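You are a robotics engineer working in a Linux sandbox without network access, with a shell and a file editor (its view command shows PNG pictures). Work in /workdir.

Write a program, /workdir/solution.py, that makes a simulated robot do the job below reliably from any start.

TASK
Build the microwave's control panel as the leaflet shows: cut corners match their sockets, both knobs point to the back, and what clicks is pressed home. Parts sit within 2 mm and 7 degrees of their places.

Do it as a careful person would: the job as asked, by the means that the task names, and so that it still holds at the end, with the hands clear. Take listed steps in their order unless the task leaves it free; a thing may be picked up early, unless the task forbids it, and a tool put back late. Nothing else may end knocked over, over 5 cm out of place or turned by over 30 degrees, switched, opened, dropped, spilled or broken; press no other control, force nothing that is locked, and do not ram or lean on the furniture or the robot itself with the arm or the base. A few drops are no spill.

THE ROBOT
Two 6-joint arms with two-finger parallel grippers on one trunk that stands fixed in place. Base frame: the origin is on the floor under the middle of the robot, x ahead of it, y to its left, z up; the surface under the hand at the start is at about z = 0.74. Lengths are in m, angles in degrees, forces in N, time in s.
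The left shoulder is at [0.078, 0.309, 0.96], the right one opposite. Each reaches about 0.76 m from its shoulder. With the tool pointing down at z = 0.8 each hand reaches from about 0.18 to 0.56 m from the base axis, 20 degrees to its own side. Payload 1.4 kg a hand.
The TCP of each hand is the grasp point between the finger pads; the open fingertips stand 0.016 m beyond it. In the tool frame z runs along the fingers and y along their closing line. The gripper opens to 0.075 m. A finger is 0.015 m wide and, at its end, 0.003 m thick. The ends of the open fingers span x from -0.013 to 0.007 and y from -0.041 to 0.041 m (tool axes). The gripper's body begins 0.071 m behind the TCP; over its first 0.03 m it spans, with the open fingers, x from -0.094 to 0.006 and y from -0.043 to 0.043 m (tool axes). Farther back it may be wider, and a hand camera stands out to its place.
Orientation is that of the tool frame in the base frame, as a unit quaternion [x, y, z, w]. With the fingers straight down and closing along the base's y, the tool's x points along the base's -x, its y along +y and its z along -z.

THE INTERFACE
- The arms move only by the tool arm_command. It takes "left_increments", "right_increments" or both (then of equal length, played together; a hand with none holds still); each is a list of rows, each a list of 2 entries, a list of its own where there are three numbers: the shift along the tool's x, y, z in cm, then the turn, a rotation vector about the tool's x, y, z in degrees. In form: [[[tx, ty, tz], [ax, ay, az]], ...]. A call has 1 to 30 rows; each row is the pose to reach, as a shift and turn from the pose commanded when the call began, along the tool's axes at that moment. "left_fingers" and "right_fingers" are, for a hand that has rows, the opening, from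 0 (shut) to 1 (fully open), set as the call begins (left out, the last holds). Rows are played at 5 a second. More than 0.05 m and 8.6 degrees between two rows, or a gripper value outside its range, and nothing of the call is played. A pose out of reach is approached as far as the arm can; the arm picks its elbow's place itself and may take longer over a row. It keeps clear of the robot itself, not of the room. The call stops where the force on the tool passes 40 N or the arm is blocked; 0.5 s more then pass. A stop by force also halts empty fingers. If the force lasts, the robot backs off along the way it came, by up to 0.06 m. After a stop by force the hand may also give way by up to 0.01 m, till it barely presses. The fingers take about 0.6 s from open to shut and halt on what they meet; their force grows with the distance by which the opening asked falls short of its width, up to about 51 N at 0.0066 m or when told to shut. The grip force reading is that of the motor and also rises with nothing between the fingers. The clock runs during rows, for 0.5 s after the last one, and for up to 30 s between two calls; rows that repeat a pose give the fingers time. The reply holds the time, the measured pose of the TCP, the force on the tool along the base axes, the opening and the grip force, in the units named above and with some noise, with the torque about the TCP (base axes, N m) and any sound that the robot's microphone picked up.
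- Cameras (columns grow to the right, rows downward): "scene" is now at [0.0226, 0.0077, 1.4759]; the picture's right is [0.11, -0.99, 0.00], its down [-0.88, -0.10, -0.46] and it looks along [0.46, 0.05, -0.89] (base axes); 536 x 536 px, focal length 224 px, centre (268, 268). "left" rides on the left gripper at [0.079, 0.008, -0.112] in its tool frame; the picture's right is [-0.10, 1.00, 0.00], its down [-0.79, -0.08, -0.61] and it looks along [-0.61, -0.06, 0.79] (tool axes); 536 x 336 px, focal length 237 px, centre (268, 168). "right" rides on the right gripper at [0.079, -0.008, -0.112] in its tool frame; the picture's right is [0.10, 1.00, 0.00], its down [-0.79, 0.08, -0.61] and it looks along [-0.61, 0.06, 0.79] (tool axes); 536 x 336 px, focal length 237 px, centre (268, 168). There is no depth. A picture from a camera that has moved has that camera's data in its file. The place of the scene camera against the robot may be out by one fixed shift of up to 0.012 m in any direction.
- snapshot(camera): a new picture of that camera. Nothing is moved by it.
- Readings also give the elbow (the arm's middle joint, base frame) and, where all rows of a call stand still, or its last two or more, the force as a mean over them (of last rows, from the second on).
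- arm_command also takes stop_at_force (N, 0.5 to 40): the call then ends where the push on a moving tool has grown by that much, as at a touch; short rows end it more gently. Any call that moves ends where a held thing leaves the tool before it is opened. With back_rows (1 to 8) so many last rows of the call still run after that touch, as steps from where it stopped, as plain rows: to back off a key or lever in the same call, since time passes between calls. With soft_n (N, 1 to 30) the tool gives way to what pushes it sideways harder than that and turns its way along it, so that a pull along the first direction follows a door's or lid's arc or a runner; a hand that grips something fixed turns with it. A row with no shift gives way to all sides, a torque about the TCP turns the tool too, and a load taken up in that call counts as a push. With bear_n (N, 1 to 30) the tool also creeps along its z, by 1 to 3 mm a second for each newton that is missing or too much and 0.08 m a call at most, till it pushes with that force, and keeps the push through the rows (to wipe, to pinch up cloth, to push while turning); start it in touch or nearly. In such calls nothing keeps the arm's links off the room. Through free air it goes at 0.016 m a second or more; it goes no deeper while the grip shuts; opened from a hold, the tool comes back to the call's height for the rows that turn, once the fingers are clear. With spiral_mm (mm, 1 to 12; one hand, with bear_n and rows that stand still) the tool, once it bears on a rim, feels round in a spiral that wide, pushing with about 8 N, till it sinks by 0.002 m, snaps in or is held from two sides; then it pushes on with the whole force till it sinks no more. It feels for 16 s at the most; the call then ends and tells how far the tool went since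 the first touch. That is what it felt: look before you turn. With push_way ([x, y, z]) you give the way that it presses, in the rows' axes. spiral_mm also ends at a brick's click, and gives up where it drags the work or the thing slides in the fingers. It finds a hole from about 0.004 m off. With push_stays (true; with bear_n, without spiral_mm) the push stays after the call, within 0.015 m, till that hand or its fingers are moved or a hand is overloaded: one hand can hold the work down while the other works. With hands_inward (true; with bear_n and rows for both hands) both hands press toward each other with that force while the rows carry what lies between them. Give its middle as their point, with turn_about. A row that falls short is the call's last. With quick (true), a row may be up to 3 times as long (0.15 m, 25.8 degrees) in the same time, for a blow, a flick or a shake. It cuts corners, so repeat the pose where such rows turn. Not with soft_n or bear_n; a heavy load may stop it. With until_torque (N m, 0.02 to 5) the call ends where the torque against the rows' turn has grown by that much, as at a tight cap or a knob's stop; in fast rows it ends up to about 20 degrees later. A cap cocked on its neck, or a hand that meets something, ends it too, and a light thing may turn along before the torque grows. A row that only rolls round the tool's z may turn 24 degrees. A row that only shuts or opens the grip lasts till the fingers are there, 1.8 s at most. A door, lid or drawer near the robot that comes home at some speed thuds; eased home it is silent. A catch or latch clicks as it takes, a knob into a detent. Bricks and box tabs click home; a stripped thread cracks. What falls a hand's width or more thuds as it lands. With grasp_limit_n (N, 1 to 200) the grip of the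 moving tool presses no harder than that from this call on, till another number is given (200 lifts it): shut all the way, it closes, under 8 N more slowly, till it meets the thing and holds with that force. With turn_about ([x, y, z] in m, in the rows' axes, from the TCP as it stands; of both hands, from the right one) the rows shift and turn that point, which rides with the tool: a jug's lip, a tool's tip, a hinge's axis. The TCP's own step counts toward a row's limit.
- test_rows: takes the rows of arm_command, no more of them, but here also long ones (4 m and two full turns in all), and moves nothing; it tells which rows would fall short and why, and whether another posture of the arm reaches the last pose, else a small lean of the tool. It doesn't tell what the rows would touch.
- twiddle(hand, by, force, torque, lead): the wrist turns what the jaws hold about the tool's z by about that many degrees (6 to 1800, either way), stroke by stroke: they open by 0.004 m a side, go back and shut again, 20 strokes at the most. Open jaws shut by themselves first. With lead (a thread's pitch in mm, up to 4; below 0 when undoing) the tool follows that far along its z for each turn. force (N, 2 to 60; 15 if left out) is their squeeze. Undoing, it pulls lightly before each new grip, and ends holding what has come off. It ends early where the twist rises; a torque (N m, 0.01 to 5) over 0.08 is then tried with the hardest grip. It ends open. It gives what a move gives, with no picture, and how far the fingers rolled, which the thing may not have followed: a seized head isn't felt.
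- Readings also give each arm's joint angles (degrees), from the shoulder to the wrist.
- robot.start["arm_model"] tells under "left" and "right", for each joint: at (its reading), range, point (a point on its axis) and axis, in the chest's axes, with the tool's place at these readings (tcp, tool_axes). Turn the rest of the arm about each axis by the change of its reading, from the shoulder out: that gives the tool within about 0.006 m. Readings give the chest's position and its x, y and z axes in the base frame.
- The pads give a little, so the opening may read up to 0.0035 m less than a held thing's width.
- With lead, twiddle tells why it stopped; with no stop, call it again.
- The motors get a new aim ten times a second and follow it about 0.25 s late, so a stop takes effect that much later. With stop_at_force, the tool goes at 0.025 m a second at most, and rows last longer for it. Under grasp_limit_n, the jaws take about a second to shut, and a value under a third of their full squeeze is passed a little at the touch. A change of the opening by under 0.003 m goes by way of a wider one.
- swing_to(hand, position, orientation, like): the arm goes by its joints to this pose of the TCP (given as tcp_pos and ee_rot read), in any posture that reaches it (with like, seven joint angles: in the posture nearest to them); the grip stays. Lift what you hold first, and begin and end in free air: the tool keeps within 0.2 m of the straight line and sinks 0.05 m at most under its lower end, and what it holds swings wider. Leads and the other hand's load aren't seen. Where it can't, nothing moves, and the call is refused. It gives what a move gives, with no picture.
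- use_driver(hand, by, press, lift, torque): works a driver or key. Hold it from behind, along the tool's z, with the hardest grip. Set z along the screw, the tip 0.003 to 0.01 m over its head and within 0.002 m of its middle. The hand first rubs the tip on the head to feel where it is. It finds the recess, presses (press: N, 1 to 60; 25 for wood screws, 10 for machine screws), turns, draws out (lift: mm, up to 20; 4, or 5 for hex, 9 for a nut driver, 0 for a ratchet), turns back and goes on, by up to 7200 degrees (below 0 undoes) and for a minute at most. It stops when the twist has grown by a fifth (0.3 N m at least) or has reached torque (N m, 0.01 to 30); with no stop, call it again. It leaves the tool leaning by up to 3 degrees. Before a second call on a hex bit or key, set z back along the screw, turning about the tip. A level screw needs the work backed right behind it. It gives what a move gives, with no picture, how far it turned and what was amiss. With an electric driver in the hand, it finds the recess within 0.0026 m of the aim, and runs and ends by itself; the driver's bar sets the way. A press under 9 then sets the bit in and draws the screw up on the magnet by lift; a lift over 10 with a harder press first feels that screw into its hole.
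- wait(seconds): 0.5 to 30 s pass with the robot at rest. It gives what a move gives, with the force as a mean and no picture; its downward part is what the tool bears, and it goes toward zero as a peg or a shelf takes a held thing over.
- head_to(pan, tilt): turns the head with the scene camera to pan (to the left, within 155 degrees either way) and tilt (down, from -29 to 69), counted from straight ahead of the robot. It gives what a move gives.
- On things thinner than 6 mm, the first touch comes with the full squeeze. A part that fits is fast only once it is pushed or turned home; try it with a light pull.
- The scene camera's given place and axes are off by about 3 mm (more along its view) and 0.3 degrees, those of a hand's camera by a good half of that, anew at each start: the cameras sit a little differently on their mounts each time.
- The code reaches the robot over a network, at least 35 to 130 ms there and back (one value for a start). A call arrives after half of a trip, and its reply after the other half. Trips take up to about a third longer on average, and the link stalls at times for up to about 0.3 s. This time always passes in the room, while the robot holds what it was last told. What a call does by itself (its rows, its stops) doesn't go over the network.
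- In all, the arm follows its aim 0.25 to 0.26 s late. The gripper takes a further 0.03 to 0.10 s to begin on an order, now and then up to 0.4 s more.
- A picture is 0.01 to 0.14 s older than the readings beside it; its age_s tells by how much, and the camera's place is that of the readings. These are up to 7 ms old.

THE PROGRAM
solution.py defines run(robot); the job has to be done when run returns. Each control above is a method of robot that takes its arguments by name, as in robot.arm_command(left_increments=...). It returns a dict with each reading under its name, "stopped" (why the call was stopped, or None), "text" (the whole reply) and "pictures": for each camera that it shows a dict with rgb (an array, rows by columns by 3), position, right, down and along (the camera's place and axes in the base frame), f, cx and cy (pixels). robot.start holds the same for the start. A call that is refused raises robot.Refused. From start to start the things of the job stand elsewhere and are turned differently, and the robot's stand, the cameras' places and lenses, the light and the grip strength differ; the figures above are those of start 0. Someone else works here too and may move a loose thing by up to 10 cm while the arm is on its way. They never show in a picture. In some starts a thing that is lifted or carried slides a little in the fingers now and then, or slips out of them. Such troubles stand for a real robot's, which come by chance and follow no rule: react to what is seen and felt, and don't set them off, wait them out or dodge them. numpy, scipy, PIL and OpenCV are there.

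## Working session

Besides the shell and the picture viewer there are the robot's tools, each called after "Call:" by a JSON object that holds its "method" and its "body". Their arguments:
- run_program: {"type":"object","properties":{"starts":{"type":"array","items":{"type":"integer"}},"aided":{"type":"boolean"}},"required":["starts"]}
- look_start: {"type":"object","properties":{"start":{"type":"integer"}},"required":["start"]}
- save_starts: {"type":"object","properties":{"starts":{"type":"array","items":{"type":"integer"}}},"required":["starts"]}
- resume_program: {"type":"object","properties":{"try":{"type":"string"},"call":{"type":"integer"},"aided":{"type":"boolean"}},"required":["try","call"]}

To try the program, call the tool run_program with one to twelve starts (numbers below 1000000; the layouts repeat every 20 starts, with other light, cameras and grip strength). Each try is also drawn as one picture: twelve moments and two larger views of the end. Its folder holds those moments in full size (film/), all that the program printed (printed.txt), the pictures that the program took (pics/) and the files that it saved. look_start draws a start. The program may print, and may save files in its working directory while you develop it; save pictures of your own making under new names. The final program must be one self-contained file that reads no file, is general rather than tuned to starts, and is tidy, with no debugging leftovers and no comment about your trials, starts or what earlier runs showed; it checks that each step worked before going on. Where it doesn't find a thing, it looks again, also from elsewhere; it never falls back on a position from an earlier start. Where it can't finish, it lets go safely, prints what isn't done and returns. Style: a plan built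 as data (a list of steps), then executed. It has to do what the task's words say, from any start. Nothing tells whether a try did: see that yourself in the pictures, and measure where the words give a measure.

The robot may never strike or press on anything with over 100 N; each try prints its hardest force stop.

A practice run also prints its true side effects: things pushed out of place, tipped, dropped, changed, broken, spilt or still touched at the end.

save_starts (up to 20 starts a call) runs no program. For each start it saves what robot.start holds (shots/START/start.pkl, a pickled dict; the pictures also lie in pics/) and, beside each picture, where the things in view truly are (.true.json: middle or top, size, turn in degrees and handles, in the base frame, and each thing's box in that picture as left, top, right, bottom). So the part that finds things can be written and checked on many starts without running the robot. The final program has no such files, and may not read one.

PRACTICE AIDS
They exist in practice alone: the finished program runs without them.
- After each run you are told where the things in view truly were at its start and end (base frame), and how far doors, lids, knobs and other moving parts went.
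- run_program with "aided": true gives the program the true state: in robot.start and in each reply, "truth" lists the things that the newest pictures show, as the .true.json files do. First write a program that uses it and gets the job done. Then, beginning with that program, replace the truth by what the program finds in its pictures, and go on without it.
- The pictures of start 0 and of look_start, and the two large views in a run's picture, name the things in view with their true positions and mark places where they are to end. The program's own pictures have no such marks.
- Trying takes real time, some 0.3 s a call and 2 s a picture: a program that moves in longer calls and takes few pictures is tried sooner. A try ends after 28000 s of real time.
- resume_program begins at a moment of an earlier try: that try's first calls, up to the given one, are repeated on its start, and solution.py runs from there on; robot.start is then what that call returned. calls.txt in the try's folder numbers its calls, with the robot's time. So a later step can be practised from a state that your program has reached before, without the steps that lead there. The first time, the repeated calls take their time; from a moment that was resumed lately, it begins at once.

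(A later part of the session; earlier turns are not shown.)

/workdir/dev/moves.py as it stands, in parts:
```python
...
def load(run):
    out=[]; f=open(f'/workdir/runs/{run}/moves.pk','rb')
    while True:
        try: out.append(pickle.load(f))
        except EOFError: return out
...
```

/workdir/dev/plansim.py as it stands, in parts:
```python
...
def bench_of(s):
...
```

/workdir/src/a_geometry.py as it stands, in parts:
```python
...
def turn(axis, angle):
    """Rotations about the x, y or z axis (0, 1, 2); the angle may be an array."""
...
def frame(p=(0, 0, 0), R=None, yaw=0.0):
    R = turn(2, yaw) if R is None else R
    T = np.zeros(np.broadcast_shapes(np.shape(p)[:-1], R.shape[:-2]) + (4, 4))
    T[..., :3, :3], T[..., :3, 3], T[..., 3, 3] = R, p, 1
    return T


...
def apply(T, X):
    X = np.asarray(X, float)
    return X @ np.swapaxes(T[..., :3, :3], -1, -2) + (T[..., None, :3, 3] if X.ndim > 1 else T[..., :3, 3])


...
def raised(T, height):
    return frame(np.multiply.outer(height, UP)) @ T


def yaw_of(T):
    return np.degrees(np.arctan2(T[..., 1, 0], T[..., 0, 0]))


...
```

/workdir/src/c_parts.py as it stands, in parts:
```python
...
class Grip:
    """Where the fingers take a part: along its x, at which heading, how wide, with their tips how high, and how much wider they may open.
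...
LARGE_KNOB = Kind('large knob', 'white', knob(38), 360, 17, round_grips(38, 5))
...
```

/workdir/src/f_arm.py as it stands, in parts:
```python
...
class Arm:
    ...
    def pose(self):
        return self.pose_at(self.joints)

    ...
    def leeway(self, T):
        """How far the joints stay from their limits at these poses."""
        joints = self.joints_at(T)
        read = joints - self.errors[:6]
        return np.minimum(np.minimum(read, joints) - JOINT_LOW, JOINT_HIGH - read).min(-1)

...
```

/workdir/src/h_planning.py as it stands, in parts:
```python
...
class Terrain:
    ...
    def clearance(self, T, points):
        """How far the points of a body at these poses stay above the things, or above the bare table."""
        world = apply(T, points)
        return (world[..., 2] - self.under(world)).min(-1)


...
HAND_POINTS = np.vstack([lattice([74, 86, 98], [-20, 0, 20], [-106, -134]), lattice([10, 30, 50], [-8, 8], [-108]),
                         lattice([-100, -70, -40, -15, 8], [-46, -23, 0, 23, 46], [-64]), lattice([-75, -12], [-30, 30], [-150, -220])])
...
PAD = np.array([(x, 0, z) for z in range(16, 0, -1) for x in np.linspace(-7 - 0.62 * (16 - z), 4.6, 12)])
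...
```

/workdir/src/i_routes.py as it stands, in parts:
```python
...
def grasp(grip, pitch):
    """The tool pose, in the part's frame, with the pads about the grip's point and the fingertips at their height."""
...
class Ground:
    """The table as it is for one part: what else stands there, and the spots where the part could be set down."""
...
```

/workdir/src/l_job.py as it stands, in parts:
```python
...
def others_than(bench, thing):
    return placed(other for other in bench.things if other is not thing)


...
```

```bash
cd /workdir; cat src/g_seeing.py; cat dev/dbg.py dev/plansim.py dev/sm.py; cat build.sh
```

```text
# ---------------------------------------------------------------- finding things in pictures

WORK_AREA = np.array([[175.0, -640.0], [815.0, 640.0]])


class Colours:
    """Sorts the pixels that show the free table, or something on it, by how they differ from the table around them.

    A white sheet that runs out over the table's back edge is the leaflet, and is left out.
    """

    def __init__(self, view, hidden):
        self.view = view
        grid = np.stack(np.meshgrid(*(np.arange(n, dtype='f4') for n in view.size)), -1)
        ground = view.ground(grid, 15.0)[..., :2]
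        self.open = ((ground > WORK_AREA[0]) & (ground < WORK_AREA[1])).all(-1) & ~view.cover(view.blockers + hidden, 3)
        soft = cv2.GaussianBlur(view.tone, (0, 0), 0.7)
        bluish = self.open & (soft[..., 1] < np.percentile(soft[self.open][:, 1] if self.open.any() else 0, 30) + 0.1)
        usual = np.median(soft[bluish], 0) if bluish.any() else tone(RGB[0])
        plain = (self.open & (np.abs(soft - usual) < [0.6, 0.12, 0.06]).all(-1)).astype('f4')[..., None]
        table = ((cv2.blur(soft * plain, (61, 61)) + 0.03 * usual) / (cv2.blur(plain, (61, 61))[..., None] + 0.03))
        light, warm, green = np.moveaxis(soft - table, -1, 0)
        neutral = (warm < 0.4) & (np.abs(green) < 0.3)
        classes = dict(red=green < -0.25, green=green > 0.42, warm=(warm > 0.36) & (green > -0.25) & (green < 0.3),
                       blue=warm < -0.25, white=neutral & (warm > 0.1) & (light > 0.03),
                       dark=neutral & (light < -0.1) & ((warm > 0.11) | (light < -0.75)))
        for contour in cv2.findContours((classes['white'] & self.open).astype('u1'), cv2.RETR_EXTERNAL, cv2.CHAIN_APPROX_NONE)[0]:
            if (ground[contour[:, 0, 1], contour[:, 0, 0], 0] > WORK_AREA[1, 0] - 12).sum() > 40:
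                self.open = cv2.drawContours(self.open.astype('u1'), [contour], 0, 0, cv2.FILLED) > 0
        self.classes = {name: mask & self.open for name, mask in classes.items()}
        self.filled = self.open & (np.any(list(classes.values()), 0) | (warm > 0.12))
        across_fuse = cv2.morphologyEx(self.classes['warm'].astype('u1'), cv2.MORPH_CLOSE, np.ones((11, 11), 'u1')) > 0
        self.classes['warm'] |= across_fuse & self.open & (self.filled | (light > 0.1))

    def blobs(self, colour):
        """The pixels of each patch of that colour, with its holes filled."""
        mask = cv2.morphologyEx(self.classes[colour].astype('u1'), cv2.MORPH_OPEN, np.ones((2, 2), 'u1'), anchor=(0, 0))
        mask = cv2.morphologyEx(mask, cv2.MORPH_CLOSE, np.ones((3, 3), 'u1'))
        for contour in cv2.findContours(mask, cv2.RETR_EXTERNAL, cv2.CHAIN_APPROX_SIMPLE)[0]:
            if cv2.contourArea(contour) > 14:
                patch = cv2.drawContours(np.zeros_like(mask), [contour], 0, 1, cv2.FILLED)
                yield np.argwhere(patch)[:, ::-1].astype(float)

    def agreement(self, kind, pose, blob=None):
        """The share of the part's outline that is in the open, and how well that share is filled; with a blob, by that alone and with bare table round it."""
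        outline = self.view.cover([(kind.shape, inv(self.view.pose) @ pose)])
        uv = self.view.pixel(apply(pose, kind.shape.corners))
        seen = outline & self.open
        shown = seen.sum() / max(1, outline.sum()) * self.view.inside(uv, 0).mean()
        if not seen.any():
            return 0.0, 0.0
        inner = cv2.erode(seen.astype('u1'), np.ones((3, 3), 'u1')) > 0
        match = self.filled[inner if inner.any() else seen].mean()
        if blob is not None:
            near, far = (cv2.dilate(outline.astype('u1'), np.ones((n, n), 'u1')) > 0 for n in (5, 9))
            fringe = far & ~near & self.open
            match *= near[blob[:, 1].astype(int), blob[:, 0].astype(int)].mean() * (1 - (self.filled & fringe).sum() / max(1, fringe.sum()))
        return shown, match


def best_placings(colours, kind, poses, shifts):
    """For each pose, its shift along the table at which the picture changes colour most as the part's edges would make it."""
    view, found = colours.view, []
    scale = np.array([0.7, 1.2, 1.2], 'f4')
    blur = max(0.8, 1.0 * view.focus / np.linalg.norm(poses[0][:3, 3] - view.pose[:3, 3]))
    soft = cv2.GaussianBlur(np.dstack([view.tone, colours.open.astype('f4')]), (0, 0), blur * 0.7)
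    for pose in poses:
        edges = Edges(view, kind.shape, inv(view.pose) @ pose, margin=-400)
        chosen = np.flatnonzero(edges.painted)
        chosen = chosen[::len(chosen) // 130 + 1]
        if len(chosen) < 8:
            continue
        paints, normal = edges.paints[:, chosen], edges.normal[chosen]
        way = unit((tone(RGB)[paints[1]] - tone(RGB)[paints[0]]) * scale) * scale
        uv = view.project(edges.P[chosen] + (shifts @ view.pose[:3, :3])[:, None])
        after, before = sample(soft, uv + blur * normal), sample(soft, uv - blur * normal)
        step = np.tanh(((after - before)[..., :3] * way).sum(2) / 0.25)
        score = np.where(view.inside(uv) & (np.minimum(after, before)[..., 3] > 0.9), step - 0.15, 0).mean(1)
        found.append((score.max(), frame(shifts[score.argmax()]) @ pose))
    return [pose for _, pose in sorted(found, key=lambda entry: -entry[0])]


def refit(view, kind, pose, blockers=(), reaches=(3, 2)):
    """Fits a part that stands level, near that pose and at its height."""
    prior = knowledge(4, 4, 0.4, 0.2, 0.2, 8)
    fit = fit_edges(view, kind.shape, inv(view.pose) @ pose, prior, blockers, reaches)
    if kind in KNOBS:
        fit = fit_edges(view, kind.shape, by_pointer(view, kind, fit.pose), prior, blockers, reaches)
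        fit.pose = by_pointer(view, kind, fit.pose, 10)
    fit.pose = view.pose @ fit.pose
    return fit


def by_pointer(view, kind, T, within=180):
    """A knob's pose before the camera, turned along the dark line on its top; the line need not quite meet the middle."""
    line = np.array([(0, share * kind.size[0], kind.size[2]) for share in np.linspace(0.17, 0.42, 14)])

    def darkness(poses):
        left, middle, right = (sample(view.tone, view.project(apply(poses, line + [x, 0, 0])))[..., 0] for x in (-2, 0, 2))
        return np.minimum(left, right) - middle, (left + right) / 2 - middle

    turned = T @ frame(yaw=np.arange(-within, within, 2.0))
    T = turned[np.median(darkness(turned)[0], 1).argmax()]
    yaws, offsets, _ = lattice(np.arange(-9, 9, 0.5), np.arange(-1.5, 1.51, 0.1), [0]).T
    score = darkness(T @ frame(yaw=yaws) @ frame(np.outer(offsets, [1, 0, 0])))[1].mean(1)
    weights = np.exp(60 * score / max(score.max(), 0.05) - 0.5 * (offsets / 0.5) ** 2)
    return T @ frame(yaw=weights @ yaws / weights.sum())


def recognise(view, kind, pose, blockers=()):
    """Fits a part near a known pose by its edges alone, as glare can wash out its colour, and tries which way round it lies."""
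    edges = Edges(view, kind.shape, inv(view.pose) @ pose, view.blockers + list(blockers))
    if len(edges.uv) < 12:
        return Fit(pose, None)
    shifts = lattice(np.arange(-12, 12.1, 1.0), np.arange(-12, 12.1, 1.0), [0])
    uv = view.project(edges.P + (shifts @ view.pose[:3, :3])[:, None])
    soft = cv2.GaussianBlur(view.tone, (0, 0), 0.8)
    score = np.tanh(np.linalg.norm(sample(soft, uv + 1.2 * edges.normal) - sample(soft, uv - 1.2 * edges.normal), axis=2) / 0.25).mean(1)
    starts = [pose, *frame(shifts[score.argmax()]) @ pose @ frame(yaw=np.array([0, -7, 7] if kind is not FASCIA else [0]))]
    best = max((refit(view, kind, start, blockers, (4, 3, 2)) for start in starts), key=lambda fit: fit.support)
    if kind in KNOBS:
        return best
    others = [refit(view, kind, best.pose @ frame(yaw=yaw), blockers) for yaw in range(90, int(kind.period), 90)]
    note('  recognise', kind.name, gap(pose, best.pose), best.support, [o.support for o in others])  #D
    return max([best, *others], key=lambda fit: fit.support + 0.02 * (fit is best))


def match(colours, kind, blob, height=0.0):
    """The best reading of a blob as a part of that kind standing at that height, or None."""
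    view = colours.view
    waist = height + 0.6 * min(kind.size[2], 22)
    points = view.ground(blob, waist)
    middle = np.r_[points[:, :2].mean(0), height]
    outline = np.argwhere(view.cover([(kind.shape, inv(view.pose) @ frame(middle))]))[:, ::-1]
    if not len(outline) or not (0.05 if kind is FASCIA else 0.22) < len(blob) / len(outline) < (4 if kind in (FASCIA, FUSE) else 2.3):
        return None
    middle[:2] += (middle[:2] - view.ground(outline, waist)[:, :2].mean(0)).clip(-6, 6)
    sight = middle - view.pose[:3, 3]
    axis = np.degrees(np.arctan2(sight[1], sight[0]))
    along, across, yaws = np.arange(-16, 11, 2.0), np.arange(-7.5, 8, 1.5), np.arange(0, kind.period, 360 if kind.round else 12)
    if kind is FASCIA:
        values, vectors = np.linalg.eigh(np.cov(points[:, :2].T))
        if values[1] < 15 ** 2:
            return None
        axis = np.degrees(np.arctan2(*vectors[::-1, 1]))
        (x, y), sides, angle = cv2.minAreaRect(points[:, :2].astype('f4'))
        axis = angle + 90 * round(wrap(axis - angle, 180) / 90)
        spare = max(15, 175 - max(sides) / 2)
        middle, along, across = np.array([x, y, height]), np.arange(-spare, spare, 3), np.arange(-15, 16, 2.5)
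        yaws = np.add.outer([0, 180], [-3, -1.5, 0, 1.5, 3]).ravel() + axis
    shifts = apply(frame(yaw=axis), [(x, y, 0) for x in along for y in across])
    best = None
    for pose in best_placings(colours, kind, frame(middle, yaw=yaws), shifts)[:3]:
        fit = refit(view, kind, pose)
        shown, agreement = colours.agreement(kind, fit.pose, blob)
        score = fit.support * agreement * min(1, shown / (0.45 if kind is FASCIA else 0.8))
        if best is None or score > best.score:
            best = Thing(kind, fit.pose, score, np.linalg.norm(fit.pose[:3, 3] - view.pose[:3, 3]))
    return best


class Bench:
    """What is known of the table: the arms' calibration, the board's place and the parts."""

    def __init__(self, robot):
        self.robot, self.sounds = robot, []
        self.arms = [Arm(robot, side, self.sounds) for side in ('left', 'right')]
        self.board, self.board_sigmas, self.covariance = None, (30, 30, 5), None
        self.things, self.missed = [], {}
        self.rng = np.random.default_rng(0)

    def loose(self):
        return [thing for thing in self.things if not thing.fitted and all(arm.held is not thing for arm in self.arms)]

    def lacks(self, kind):
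        """How many parts of that kind are still to be fitted."""
        return 1 + (kind is SWITCH) - sum(thing.kind is kind for thing in self.things if thing not in self.loose())

    def forget(self, thing, near):
        """Strikes a thing off the list, noting where to look for it."""
        self.things.remove(thing)
        self.missed[thing.kind] = near

    def place_of(self, thing):
        return next((arm.pose @ arm.in_hand for arm in self.arms if arm.held is thing), thing.pose)

    def in_the_way(self, view, things):
        return [(thing.kind.shape, inv(view.pose) @ self.place_of(thing)) for thing in things]

    def around(self, view, thing):
        """What may hide some of a thing in that view: the board and the thing's neighbours."""
        place = self.place_of(thing)
        others = [other for other in self.things if other is not thing and apart(self.place_of(other), place) < 90 + other.kind.size[0] / 2]
        return self.in_the_way(view, others) + [(shape, inv(view.pose) @ self.board) for shape in (BOARD, CLIPS) if apart(place, self.board) < 200]

    def look(self, arm, anchor=True, learn=True):
        """A picture from that arm's camera, posed by the board where it shows and else by the arm's readings."""
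        picture = self.robot.snapshot(camera=arm.side)
        trace_truth(picture)  #D
        hand = inv(arm.mount)
        view = View(picture['pictures'][arm.side], arm.pose @ arm.mount, [(fingers(arm.opening), hand), (palm(arm.opening), hand)])
        if self.board is None:
            self.board = self.spot_board(view)
        view.anchored = anchor and self.board is not None and self.anchor(arm, view, learn)
        view.to_arm = arm.pose @ arm.mount @ inv(view.pose)
        if not any(other.sightings for other in self.arms):
            self.board = None
        trace_view(self, arm, view)  #D
        return view

    def find_mount(self, arm):
        """Corrects the camera's given place on the hand by where it sees the fingers."""
        picture = self.robot.snapshot(camera=arm.side)['pictures'][arm.side]
        DBG['calls'] += 1  #D
        hand, shape = inv(arm.given_mount), fingers(arm.opening, 1.5)
        view = View(picture, arm.pose @ arm.given_mount, [(palm(arm.opening), hand)])
        prior = carry_over(hand).T @ knowledge(1.5, 1.5, 3, 0.2, 0.2, 0.2) @ carry_over(hand)
        near = search_edges(view, shape, hand, np.linalg.inv(prior), self.rng)
        fit = fit_edges(view, shape, near, prior, reaches=(5, 3, 2.5), expected=hand, by_paint=True)
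        note('mount', arm.side, gap(arm.given_mount, inv(fit.pose)), fit.support)  #D
        if fit.support > 0.55:
            arm.given_mount = inv(fit.pose)
        return fit.support > 0.55

    @staticmethod
    def spot_board(view):
        """A first guess at the board's place, from a green patch of its size."""
        green = cv2.morphologyEx((view.tone[..., 2] > 0.3).astype('u1'), cv2.MORPH_CLOSE, np.ones((7, 7), 'u1'))
        for contour in sorted(cv2.findContours(green, cv2.RETR_EXTERNAL, cv2.CHAIN_APPROX_NONE)[0], key=cv2.contourArea)[:-4:-1]:
            (x, y), sides, angle = cv2.minAreaRect(view.ground(contour[:, 0], BOARD_TOP)[:, :2].astype('f4'))
            if 260 < max(sides) < 400 and 35 < min(sides) < 110:
                return frame([x, y, BOARD_TOP], yaw=wrap(angle + 90 * (sides[1] > sides[0]) + 90, 180) - 90)
        return None

    def doubt(self, arm):
        """The covariance of a nudge of the arm's camera, as its calibration has it."""
        first = len(ERROR_SIGMAS) * self.arms.index(arm)
        own = slice(first, first + len(ERROR_SIGMAS))
        spread = np.diag(ERROR_SIGMAS ** 2) if self.covariance is None else self.covariance[own, own]
        J = gap(arm.pose @ arm.mount, arm.camera_for(arm.q, arm.aim, arm.errors + 1e-3 * np.eye(len(ERROR_SIGMAS)))) / 1e-3
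        return 2 * J.T @ spread @ J + np.diag([1, 1, 1, 0.25, 0.25, 0.25]) ** 2

    def anchor(self, arm, view, learn):
        T = inv(view.pose) @ self.board
        lids = [thing for thing in self.things if thing.fitted and thing.kind is FASCIA]
        shape = PANEL if lids else BOARD
        blockers = self.in_the_way(view, [thing for thing in self.things if thing not in lids and apart(self.place_of(thing), self.board) < 260])
        edges = Edges(view, shape, T, view.blockers + blockers)
        if len(edges.uv) < 100 or np.median(edges.P[:, 2]) > 400:
            return False
        across = carry_over(inv(T))
        spread = across @ self.doubt(arm) @ across.T
        if not any(other.sightings for other in self.arms):
            spread = np.diag([12, 12, 15, 4, 4, 3]) ** 2
        elif not arm.sightings:
            spread += np.diag([15, 15, 0, 0, 0, 3]) ** 2
        vague = np.median((edges.J @ spread * edges.J).sum(1)) > 2.5 ** 2
        for attempt in range(5 if vague else 2):
            near = search_edges(view, shape, T, spread * (1 if vague else 4), self.rng, blockers) if vague or attempt else T
            fit = fit_edges(view, shape, near, np.linalg.inv(spread), blockers, (4, 3, 2.5) if vague else (4, 2.5), T, True)
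            if fit.support > (0.55 if vague or attempt else 0.45):
                break
        else:
            note('no anchor', arm.side, fit.support, fit.count)  #D
            return False
        note('anchor', arm.side, len(arm.sightings), attempt, fit.support, fit.count, gap(arm.pose, self.board @ inv(fit.pose) @ inv(arm.mount)))  #D
        if learn and not lids and (not arm.sightings or np.abs(arm.q - arm.sightings[-1][0]).max() > 6):
            across = carry_over(fit.pose)
            spread = across @ np.linalg.inv(fit.information + 1e-3 * np.eye(6)) @ across.T + np.diag([0.3, 0.3, 0.3, 0.1, 0.1, 0.1]) ** 2
            arm.sightings.append((arm.q, arm.aim, inv(fit.pose), np.linalg.inv(np.linalg.cholesky(spread))))
            del arm.sightings[12:-30]
            self.board, self.covariance = calibrate(self.arms, self.board, self.board_sigmas, 4 if len(arm.sightings) < 6 else 1)
        view.pose = self.board @ inv(fit.pose)
        return True

    def colours(self, view):
        busy = [thing for thing in self.things if thing not in self.loose()]
        T = inv(view.pose) @ self.board
        return Colours(view, [(BOARD, T), (BOLT_TABS, T)] + self.in_the_way(view, busy))

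    def survey(self, view):
        """Brings the list of loose things up to date."""
        colours = self.colours(view)
        eye = view.pose[:3, 3]
        for thing in self.loose():
            if not self.lacks(thing.kind):
                thing.score = min(thing.score, 0.3)
            if np.linalg.norm(thing.pose[:3, 3] - eye) < 1.3 * max(thing.distance, 300):
                shown, filled = colours.agreement(thing.kind, thing.pose)
                if shown > (0.3 if thing.kind is FASCIA else 0.7) and filled < (0.6 if thing.kind is FASCIA else 0.2):
                    note('gone', thing.kind.name, thing.pose[:2, 3])  #D
                    self.forget(thing, thing.pose)
        known, found = self.loose(), []
        for colour in colours.classes:
            for blob in colours.blobs(colour):
                spot = frame(view.ground(blob.mean(0), 10.0))
                distance = np.linalg.norm(spot[:3, 3] - eye)
                there = [thing for thing in known if covers(thing, spot, 8)]
                if distance > 560 or any(thing.score > 0.72 and thing.distance < 1.35 * distance for thing in there):
                    continue
                readings = [match(colours, kind, blob) for kind in KINDS if kind.colour == colour and self.lacks(kind)]
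                best = max(filter(None, readings), key=lambda thing: thing.score, default=None)
                if best is not None and best.score > 0.42 and (np.abs(best.pose[:2, 3] - WORK_AREA.mean(0)) < np.ptp(WORK_AREA, axis=0) / 2 - 8).all():
                    note('  saw', best.kind.name, best.pose[:2, 3], yaw_of(best.pose), best.distance, [r.score for r in readings if r])  #D
                    found.append(best)
        found.sort(key=lambda thing: -thing.score * thing.kind.size[:2].prod() ** 0.2)
        kept = []
        for thing in found:
            if not any(clash(thing, other) for other in kept) and self.enter(thing):
                kept.append(thing)
                if thing.kind is BLOCK:
                    kept += self.find_fuse(view, thing)
        return colours

    def enter(self, new):
        """Takes a sighting into the list, unless a better one stands in its place."""
        rivals = [thing for thing in self.loose() if clash(thing, new)]
        if any(worth(thing) > worth(new) for thing in rivals):
            return False
        self.things = [thing for thing in self.things if thing not in rivals] + [new]
        return True

    def find_fuse(self, view, block):
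        fit = refit(view, FUSE, level(block.pose, block.pose[2, 3] + GROOVE))
        note('  fuse', fit.support, gap(block.pose, fit.pose))  #D
        self.things = [thing for thing in self.things if thing.fitted or thing.kind is not FUSE or apart(thing.pose, block.pose) > 30
                       or thing not in self.loose()]
        if fit.support < 0.45 or not self.lacks(FUSE):
            return []
        self.things.append(Thing(FUSE, fit.pose, block.score, block.distance))
        return self.things[-1:]


def worth(thing):
    return thing.score * thing.kind.size[:2].prod() ** 0.15 / max(thing.distance, 200) ** 0.7


def covers(thing, spot, margin):
    return (np.abs((inv(thing.pose) @ spot)[:2, 3]) < thing.kind.size[:2] / 2 + margin).all()


def clash(a, b):
    if {a.kind, b.kind} == {FUSE, BLOCK} and abs(a.pose[2, 3] - b.pose[2, 3]) > GROOVE / 2:
        return False
    return covers(a, b.pose, b.kind.size[:2].min() / 2 - 3) and covers(b, a.pose, a.kind.size[:2].max() / 2)\
        or covers(b, a.pose, a.kind.size[:2].min() / 2 - 3) and covers(a, b.pose, b.kind.size[:2].max() / 2)


import pickle, time, os
np.set_printoptions(precision=2, suppress=True, linewidth=220)
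DBG = dict(calls=0, views=0, truth={}, t0=time.time(), last=[])
def fmt(a):
    if isinstance(a, (float, np.floating)): return f'{a:.2f}'
    if isinstance(a, (list, tuple)): return '[' + ' '.join(fmt(x) for x in a) + ']'
    if isinstance(a, np.ndarray): return '[' + ' '.join(f'{x:.2f}' for x in a.ravel()) + ']'
    return str(a)
def note(*a):
    with open('log.txt', 'a') as f: f.write(f"c{DBG['calls']} v{DBG['views']} " + ' '.join(fmt(x) for x in a) + '\n')
def gist(reply):
    return [l for l in reply['text'].split('\n') if l and not l.startswith(('left_', 'right_', 'chest', 'head')) and 'joints allow' not in l and 'stops so far' not in l]
def trace_call(arm, reply):
    DBG['calls'] += 1
    if DBG['calls'] > DBG.get('budget', 1300): raise RuntimeError('budget')
    odd = gist(reply)[1:]
    if odd: note('TEXT', odd)
def trace_truth(r):
    DBG['calls'] += 1
    DBG['last'] = r.get('truth') or []
    if 'heard' in r['text']: note('SNAPSHOT TEXT', [l for l in r['text'].split('\n') if 'heard' in l])
    for t in DBG['last']: DBG['truth'][(t['name'], tuple(np.round(t['centre'][:2], 2)))] = t
def trace_view(bench, arm, view):
    DBG['views'] += 1
    ok, png = cv2.imencode('.png', view.rgb.astype('u1'))
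    pickle.dump(dict(png=png, f=view.focus, pose=view.pose, side=arm.side, mount=arm.mount, opening=arm.opening, board=bench.board, truth=DBG['last'], anchored=view.anchored,
                     held=None if arm.held is None else (arm.held.kind.name, arm.in_hand), things=[(t.kind.name, bench.place_of(t), t.fitted) for t in bench.things]), open(f"v{DBG['views']:03d}.pkl", 'wb'))
def report(bench):
    for t in bench.things: note('THING', t.kind.name, t.pose[:3, 3], yaw_of(t.pose), t.score, t.distance)
    pickle.dump(list(DBG['truth'].values()), open('truth.pk', 'wb'))
    print(len(bench.things), 'things; missing', [k.name for k in KINDS if sum(t.kind is k for t in bench.things) < 1 + (k is SWITCH)], 'cpu', round(time.process_time()), 'real', round(time.time() - DBG['t0']))
def state_of(bench):
    arms = [{k: v for k, v in a.__dict__.items() if k not in ('robot', 'reply', 'held', 'sounds')} for a in bench.arms]
    return dict(arms=arms, board=bench.board, board_sigmas=bench.board_sigmas, covariance=bench.covariance, things=[(t.kind.name, t.pose, t.score, t.distance, t.fitted) for t in bench.things],
                held=[None if a.held is None else bench.things.index(a.held) for a in bench.arms], calls=DBG['calls'], views=DBG['views'], extra=getattr(bench, 'extra', None))
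def checkpoint(bench):
    pickle.dump(state_of(bench), open(f"ck{DBG['calls']:04d}.pk", 'wb')); note('CHECKPOINT')
def restore(bench, path):
    s = pickle.load(open(path, 'rb')); K = {k.name: k for k in KINDS}
    bench.board, bench.board_sigmas, bench.covariance = s['board'], s['board_sigmas'], s['covariance']
    bench.things = [Thing(K[n], *rest) for n, *rest in s['things']]
    for a, d, h in zip(bench.arms, s['arms'], s['held']): a.__dict__.update(d); a.held = None if h is None else bench.things[h]
    DBG['calls'], DBG['views'] = s['calls'], s['views']
    return s

def resumed(robot, path):
    bench = object.__new__(Bench); bench.robot = robot; bench.rng = np.random.default_rng(0); bench.sounds = []; bench.missed = {}
    bench.arms = [object.__new__(Arm) for _ in range(2)]
    for a in bench.arms: a.robot = robot; a.reply = robot.start; a.load = np.zeros(6); a.sounds = bench.sounds
    restore(bench, '/workdir/runs/' + path)
    for a in bench.arms: a.read(robot.start)
    return bench
def trace_move(arm, before, aims, path, moved, learn):
    with open('moves.pk', 'ab') as f: pickle.dump(dict(side=arm.side, before=before, aims=aims, goal=path[-1], q=arm.q, joints=arm.joints, way=arm.way, moved=moved, learn=learn, call=DBG['calls'], held=arm.held is not None), f)
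def truth_at(goal, r=14):
    return [(t['name'][-6:], np.array(t['centre']) * 1000, np.array(t['foot_top_z']) * 1000, t['yaw'], t['tilt']) for t in DBG['last'] if apart(frame(np.array(t['centre']) * 1000), goal) < r]
HOOK = None
import sys,pickle,json,glob,time
sys.path.insert(0,'/workdir')
from solution import *
class R: pass
NAMES={'power selector':SELECTOR,'clockwork timer':TIMER,'stop keycap':STOP_KEY,'start keycap':START_KEY,'door plunger':PLUNGER,'display module':DISPLAY,'relay':RELAY,'buzzer':BUZZER,'line fuse':FUSE,'microswitch':SWITCH,'fascia':FASCIA,'display bezel':BEZEL,'small knob':SMALL_KNOB,'large knob':LARGE_KNOB,'grooved block':BLOCK}
def layout(s):
    d={}
    for f in glob.glob(f'/workdir/shots/{s}/pics/*.true.json'):
        j=json.load(open(f))
        for t in j.get('things',[]): d[(t['name'],round(t['centre'][0],2),round(t['centre'][1],2))]=t
    return list(d.values())
def bench_of(s):
    r=R(); r.start=pickle.load(open(f'/workdir/shots/{s}/start.pkl','rb'))
    b=Bench(r); p=r.start['pictures']['scene']
    v=View(p,frame(1000*np.array(p['position'])-[0,0,740],np.c_[p['right'],p['down'],p['along']]))
    g=np.argwhere(v.tone[...,2]>0.3)[:,::-1]; P=v.ground(g,16)[:,:2]; P=P[(P[:,0]>440)&(P[:,0]<610)&(abs(P[:,1])<320)]
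    m=np.median(P,0); P=P[(abs(P-m)<[40,190]).all(1)]; m=(np.percentile(P,2,axis=0)+np.percentile(P,98,axis=0))/2
    b.board=frame([*m,BOARD_TOP],yaw=-90)
    b.things=[Thing(NAMES[t['name']],frame([t['centre'][0]*1000,t['centre'][1]*1000,12*(t['name']=='line fuse')],yaw=t['yaw'])) for t in layout(s) if t['name'] in NAMES]
    return b

if __name__=='__main__':
    os.chdir('/tmp'); seed=int(sys.argv[1])
    for s in map(int,sys.argv[2:]):
        b=bench_of(s); out=[]; t0=time.time(); rng=np.random.default_rng(seed*100+s)
        for a in b.arms: a.errors[:6]=rng.normal(0,2,6)*(seed>0)
        for step in PLAN:
            kind=step.kind; seats=step.seats(b.board)
            th=next((t for t in b.loose() if t.kind is kind),None)
            if th is None:
                b.things.append(Thing(kind,seats[0],fitted=True)); continue
            r=Routes(b,kind,others_than(b,th),seats); p=r.picks(th)
            c=p[0][0] if p else np.inf
            if c>2.6 or kind is FUSE: out.append(f"{kind.name[-6:]} {c:.1f} {th.pose[:2,3].astype(int)}"+(f" short {p[0][1].grip.short:.0f} tip {p[0][1].grip.tip} p{np.degrees(np.arcsin(-p[0][1].tool[2,0])):.0f}" if p else ""))
            b.things.remove(th); b.things.append(Thing(kind,seats[0],fitted=True))
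        print(s,b.board[:2,3].round(),out,round(time.time()-t0),flush=True)
"""sm.py RUN.. : one line per pick"""
import sys,re
for run in sys.argv[1:]:
    print('==',run); out=''
    for l in open(f'/workdir/runs/{run}/log.txt'):
        m=re.match(r'c(\d+) v(\d+) +(\S+) ?(.*)',l)
        if not m: continue
        c,v,k,r=m.groups(); n=[float(x) for x in re.findall(r'-?\d+\.?\d*',r)]
        if k=='PICK':
            if out: print(out)
            out=f"c{c} v{v} {r.split(' [')[0][:10]} {'L' if ' left ' in r else 'R'}{n[3]:.1f}"
        elif k=='PUT': out+=' PUT'
        elif k=='SEAT': out+=f' SEAT(v{v} p{n[1]:.0f} h{n[2]:.0f})'
        elif k=='way': out+=' w'
        elif k=='gauge': out+=f' g{n[0]:.1f}'
        elif k=='TEXT': out+=' <'+r.strip('[]').replace('heard: ','')[:34]+'>'
        elif k=='TROUBLE': out+=f' !c{c}v{v} {r[4:50]}!'
        elif k=='POKE': out+=' POKE'
        elif k=='NOTE': out+=' '+r[:60]
        elif k=='AFTER': out+=' A('+' '.join(f'{x:.1f}' for x in n[:7])+')'
        elif k=='CRASH': out+=' CRASH'
    print(out)
#!/bin/bash
# usage: build.sh main-file   (debug build)
cd /workdir; cat src/[a-w]_*.py dev/dbg.py "$@" > solution.py; python3 -c "import solution" 
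```

```bash
cd /workdir; cat > dev/far.py <<'E'
import sys; sys.path.insert(0,'/workdir/dev')
from plansim import *
b=bench_of(9)
th=next(t for t in b.things if t.kind is LARGE_KNOB); print(th.pose[:3,3],yaw_of(th.pose))
arm=b.arms[1]; print(arm.root[:3,3])
g=Ground(b,th.kind,others_than(b,th))
toward=np.degrees(np.arctan2(*(th.pose-arm.root)[1::-1,3])); print('toward',toward)
for tip in (8,11.5,13):
  for short in (0,5,7.6,10):
    out=[]
    for pitch in (50,53,55,57,59,61):
        T=frame(th.pose[:3,3])@grasp(Grip(0,toward,38,tip,short=short),pitch)
        P=apply(T,PAD); far=(P[P[:,2]<16]-th.pose[:3,3])@turn(2,toward)[:,0]
        out.append(f"p{pitch} lee {arm.leeway(T):5.1f}/{arm.leeway(raised(T,30)):5.1f} cam {g.table.clearance(T,HAND_POINTS):4.1f} far {far.max():4.1f}")
    print(tip,short,' | '.join(out))
for t in b.things: print(t.kind.name,t.pose[:2,3].round(),round(float(yaw_of(t.pose))))
E
python3 dev/far.py
```

```text
[ 783. -246.    0.] -65.0
[  60.14 -300.11  959.9 ]
toward 4.281074268829382
8 0 p50 lee -13.2/-13.2 cam  7.2 far  6.7 | p53 lee -13.2/-13.2 cam -0.5 far  6.5 | p55 lee -13.2/-13.2 cam -5.6 far  6.9 | p57 lee -13.2/-13.2 cam -10.7 far  6.9 | p59 lee  -2.0/  0.8 cam -15.8 far  6.4 | p61 lee   6.3/  8.5 cam -20.9 far  6.5
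8 5 p50 lee -13.2/-13.2 cam 14.9 far  1.7 | p53 lee -13.2/-13.2 cam  6.8 far  1.5 | p55 lee -13.2/-13.2 cam  1.5 far  1.9 | p57 lee  -2.9/ -0.8 cam -3.9 far  1.9 | p59 lee   6.3/  8.0 cam -9.2 far  1.4 | p61 lee  12.0/ 13.8 cam -20.9 far  1.5
8 7.6 p50 lee -13.2/-13.2 cam 14.9 far -0.9 | p53 lee -13.2/-13.2 cam  6.8 far -1.1 | p55 lee -13.2/-13.2 cam  1.5 far -0.7 | p57 lee   2.2/  3.7 cam -3.9 far -0.7 | p59 lee   9.4/ 10.9 cam -9.2 far -1.2 | p61 lee  14.5/ 16.1 cam -14.5 far -1.1
8 10 p50 lee -13.2/-13.2 cam 14.9 far -3.3 | p53 lee -13.2/-13.2 cam  6.8 far -3.5 | p55 lee  -5.0/ -3.3 cam  1.5 far -3.1 | p57 lee   5.8/  7.0 cam -3.9 far -3.1 | p59 lee  12.0/ 13.4 cam -9.2 far -3.6 | p61 lee  16.6/ 18.2 cam -14.5 far -3.5
11.5 0 p50 lee -13.2/-13.2 cam 10.7 far  4.0 | p53 lee -13.2/-13.2 cam  3.0 far  3.9 | p55 lee -13.2/-13.2 cam -2.1 far  4.5 | p57 lee -13.2/-13.2 cam -7.2 far  4.6 | p59 lee  -1.4/  0.8 cam -12.3 far  4.2 | p61 lee   6.7/  8.6 cam -17.4 far  4.5
11.5 5 p50 lee -13.2/-13.2 cam 18.4 far -1.0 | p53 lee -13.2/-13.2 cam 10.3 far -1.1 | p55 lee -13.2/-13.2 cam  5.0 far -0.5 | p57 lee  -2.4/ -0.8 cam -0.4 far -0.4 | p59 lee   6.6/  8.1 cam -5.7 far -0.8 | p61 lee  12.3/ 13.8 cam -17.4 far -0.5
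11.5 7.6 p50 lee -13.2/-13.2 cam 18.4 far -3.6 | p53 lee -13.2/-13.2 cam 10.3 far -3.7 | p55 lee -13.2/-13.2 cam  5.0 far -3.1 | p57 lee   2.5/  3.7 cam -0.4 far -3.0 | p59 lee   9.7/ 11.0 cam -5.7 far -3.4 | p61 lee  14.8/ 16.2 cam -11.0 far -3.1
11.5 10 p50 lee -13.2/-13.2 cam 18.4 far -6.0 | p53 lee -13.2/-13.2 cam 10.3 far -6.1 | p55 lee  -4.5/ -3.4 cam  5.0 far -5.5 | p57 lee   6.0/  7.0 cam -0.4 far -5.4 | p59 lee  12.2/ 13.4 cam -5.7 far -5.8 | p61 lee  16.9/ 18.2 cam -11.0 far -5.5
13 0 p50 lee -13.2/-13.2 cam 12.2 far  2.6 | p53 lee -13.2/-13.2 cam  4.5 far  2.7 | p55 lee -13.2/-13.2 cam -0.6 far  3.2 | p57 lee -13.2/-13.2 cam -5.7 far  3.5 | p59 lee  -1.2/  0.9 cam -10.8 far  3.7 | p61 lee   6.8/  8.6 cam -15.9 far  4.0
13 5 p50 lee -13.2/-13.2 cam 19.9 far -2.4 | p53 lee -13.2/-13.2 cam 11.8 far -2.3 | p55 lee -13.2/-13.2 cam  6.5 far -1.8 | p57 lee  -2.3/ -0.8 cam  1.1 far -1.5 | p59 lee   6.7/  8.1 cam -4.2 far -1.3 | p61 lee  12.4/ 13.9 cam -15.9 far -1.0
13 7.6 p50 lee -13.2/-13.2 cam 19.9 far -5.0 | p53 lee -13.2/-13.2 cam 11.8 far -4.9 | p55 lee -13.2/-13.2 cam  6.5 far -4.4 | p57 lee   2.7/  3.7 cam  1.1 far -4.1 | p59 lee   9.8/ 11.0 cam -4.2 far -3.9 | p61 lee  14.9/ 16.2 cam -9.5 far -3.6
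13 10 p50 lee -13.2/-13.2 cam 19.9 far -7.4 | p53 lee -13.2/-13.2 cam 11.8 far -7.3 | p55 lee  -4.3/ -3.5 cam  6.5 far -6.8 | p57 lee   6.1/  7.0 cam  1.1 far -6.5 | p59 lee  12.3/ 13.4 cam -4.2 far -6.3 | p61 lee  17.0/ 18.3 cam -9.5 far -6.0
selector [488. 436.] 77
timer [581. 277.] 0
stop keycap [ 391. -269.] -37
start keycap [435.  85.] -52
door plunger [ 496. -310.] -51
display module [279. 244.] -93
relay [347. 353.] -176
buzzer [575.  66.] -25
fuse [405. 161.] -65
microswitch [565. -77.] 159
microswitch [ 704. -247.] 179
fascia [654. -48.] 86
bezel [ 380. -113.] 112
small knob [ 650. -264.] -155
large knob [ 783. -246.] -65
grooved block [405. 161.] -65
```

```bash
cd /workdir; python3 - <<'E'
import pickle
s=pickle.load(open('shots/9/start.pkl','rb'))
m=s['arm_model']['right']
for k,v in m.items(): print(k,v)
E
grep -h "test" runs/029_start*/log.txt runs/030_start*/log.txt | cut -c1-330 | sed 's/[0-9.]\+/N/g' | sort | uniq -c | sort -rn | head; grep -n "PICK" runs/029_start0/log.txt | tail -8; python3 - <<'E'
import pickle,numpy as np
np.set_printoptions(precision=2,suppress=True,linewidth=200)
import glob
for r in ['029_start0','030_start39','030_start29']:
    f=open(f'/workdir/runs/{r}/moves.pk','rb'); L=[]
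    try:
        while 1: L.append(pickle.load(f))
    except EOFError: pass
    L.sort(key=lambda m:m['q'][2])
    for m in L[:4]: print(r,m['call'],m['aims'][-1],m['q'],m['before'][2])
E
```

```text
at [-21.14, 6.26, 0.0, 101.48, 72.66, 90.52, -21.15]
range [[-148.0, 173.0], [-88.0, 118.0], [0.0, 0.0], [2.0, 175.0], [-88.0, 88.0], [2.0, 178.0], [-118.0, 118.0]]
point [[0.06, -0.3, -0.0409], [0.0787, -0.3072, 0.0], [0.0787, -0.3072, 0.0], [0.1055, -0.3176, 0.2624], [0.3402, -0.4083, 0.2449], [0.3765, -0.4224, 0.1706], [0.3394, -0.4084, 0.1356]]
axis [[0.0, 0.0, 1.0], [0.3607, 0.9327, 0.0], [0.0, 0.0, 0.0], [0.3607, 0.9327, 0.0], [0.3607, 0.9327, 0.0], [-0.9327, 0.3607, 0.0071], [-0.0099, -0.0059, -0.9999]]
slides [False, False, False, False, False, False, False]
tcp [0.2941, -0.4092, 0.0051]
tool_axes [[-1.0, -0.0001, 0.0099], [-0.0001, 1.0, -0.0059], [-0.0099, -0.0059, -0.9999]]
     35 cN vN   test right hand would fall short: row N, N (row N: the arm would meet the robot's body; short by N m and N degrees; no clear posture reaches the last pose from here; it does with the tool turned by [-N, N, N] degrees about the base axes)
     23 cN vN   test right hand would fall short: row N, N (row N: the arm would meet the robot's body; short by N m and N degrees; no clear posture reaches the last pose from here; it does with the tool turned by [N, N, N] degrees about the base axes)
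     14 cN vN   test right hand would fall short: row N, N, N (row N: the arm would meet the robot's body; short by N m and N degrees; no clear posture reaches the last pose from here; it does with the tool turned by [-N, N, N] degrees about the base axes)
      9 cN vN   test right hand would fall short: row N (row N: the arm would meet the robot's body; short by N m and N degrees; no clear posture reaches the last pose from here; it does with the tool turned by [-N, N, N] degrees about the base axes)
      7 cN vN   test right hand would fall short: row N, N, N (row N: the arm would meet the robot's body; short by N m and N degrees; no clear posture reaches the last pose from here; it does with the tool turned by [N, N, N] degrees about the base axes)
      4 cN vN   test left hand would fall short: row N (row N: the arm would meet the robot's body; short by N m and N degrees; no clear posture reaches the last pose from here; it does with the tool turned by [-N, N, -N] degrees about the base axes)
      2 cN vN   test right hand would fall short: row N, N (row N: the arm would meet the robot's body; short by N m and N degrees; no clear posture reaches the last pose from here; it does with the tool turned by [-N, N, -N] degrees about the base axes)
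      1 cN vN   test right hand would fall short: row N, N, N, N, N, N, N (row N: the arm would meet the robot's body; short by N m and N degrees; another posture of the arm reaches the last pose)
      1 cN vN   test right hand would fall short: row N, N, N, N, N, N (row N: the arm would meet the robot's body; short by N m and N degrees; another posture of the arm reaches the last pose)
      1 cN vN   test left hand would fall short: row N, N (row N: the arm would meet the robot's body; short by N m and N degrees; no clear posture reaches the last pose from here; it does with the tool turned by [-N, N, -N] degrees about the base axes)
493:c537 v147 PICK stop keycap [451.00 0.76] -0.12 right cost 0.01 width 19.80 opening 39.80 pitch 16.00 heading -0.12
555:c601 v166 PICK fascia [622.20 -60.59] -91.46 right cost 1.03 width 24.20 opening 35.20 pitch 23.00 heading -1.39
572:c631 v175 PICK fascia [631.02 -67.41] 88.65 right cost 1.03 width 24.20 opening 35.20 pitch 23.00 heading -1.32
604:c677 v187 PICK fascia [631.24 -66.81] 88.62 right cost 1.03 width 24.20 opening 35.20 pitch 23.00 heading -1.39
639:c727 v199 PICK fascia [637.18 -77.29] 89.60 right cost 1.11 width 24.20 opening 35.20 pitch 23.00 heading -0.37
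679:c787 v213 PICK fascia [640.81 -88.74] 90.89 right cost 1.16 width 24.20 opening 35.20 pitch 30.00 heading 0.96
720:c848 v227 PICK fascia [643.89 -99.49] 91.65 right cost 1.17 width 24.20 opening 35.20 pitch 30.00 heading 1.70
762:c910 v241 PICK fascia [640.60 -112.36] 90.64 right cost 1.16 width 24.20 opening 35.20 pitch 30.00 heading 0.70
029_start0 733 [ 7.33 75.51 34.49 47.25  2.6   7.22] [ 7.45 75.96 30.57 49.86  1.94  7.4 ] [ 0.05 -0.96  1.26 -0.22  0.07  0.03]
029_start0 735 [ 7.95 75.52 34.79 47.94  2.64  8.12] [ 7.74 76.02 30.66 49.03  2.31  7.83] [ 0.06 -0.9   1.51 -0.32  0.09  0.06]
029_start0 731 [ 7.34 74.54 32.92 50.28  1.42  7.22] [ 7.51 75.04 31.49 50.55  1.77  7.51] [ 0.07 -0.78  1.08 -0.04  0.05  0.  ]
029_start0 736 [ 7.95 73.8  35.   46.99  1.49  8.12] [ 7.83 75.12 31.82 48.63  2.16  8.06] [ 0.06 -1.03  1.69 -0.5   0.09  0.06]
030_start39 231 [-24.71  70.8   24.22  68.18  34.73  62.44] [-24.67  72.34  23.03  68.84  34.73  62.6 ] [-0.09  0.13 -0.84  0.55  0.04 -0.06]
030_start39 230 [-24.71  73.24  24.22  64.64  34.73  62.44] [-24.67  74.17  24.41  64.38  34.66  62.37] [-0.09  0.13 -0.84  0.55  0.04 -0.06]
030_start39 221 [-24.5   76.17  25.01  60.17  35.9   62.57] [-24.26  75.86  24.63  60.59  36.36  62.32] [-0.13  0.05 -0.5   0.27 -0.13 -0.06]
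030_start39 220 [-24.5   76.    25.14  61.16  36.01  62.57] [-24.18  74.95  26.26  60.6   36.86  62.39] [-0.13 -0.09 -0.4   0.33 -0.04 -0.06]
030_start29 489 [ 44.35  74.74  28.51  69.68 -23.32 -83.1 ] [ 44.15  74.94  27.17  70.79 -22.82 -83.07] [-0.09 -0.02 -0.18  0.1   0.11 -0.  ]
030_start29 492 [ 44.35  70.9   28.51  75.3  -23.32 -83.1 ] [ 44.16  71.66  28.32  74.92 -23.2  -83.08] [-0.08 -0.2   0.   -0.08  0.02 -0.  ]
030_start29 487 [ 44.14  70.61  30.39  71.96 -23.2  -83.1 ] [ 44.04  69.64  32.6   71.91 -22.87 -82.9 ] [-0.04 -0.1   0.   -0.07  0.18 -0.05]
030_start29 394 [ 6.06 74.77 36.6  27.45  4.33  6.6 ] [ 5.9  74.54 35.83 28.44  4.15  6.42] [ 0.02 -0.04 -0.1   0.02  0.13 -0.08]
```

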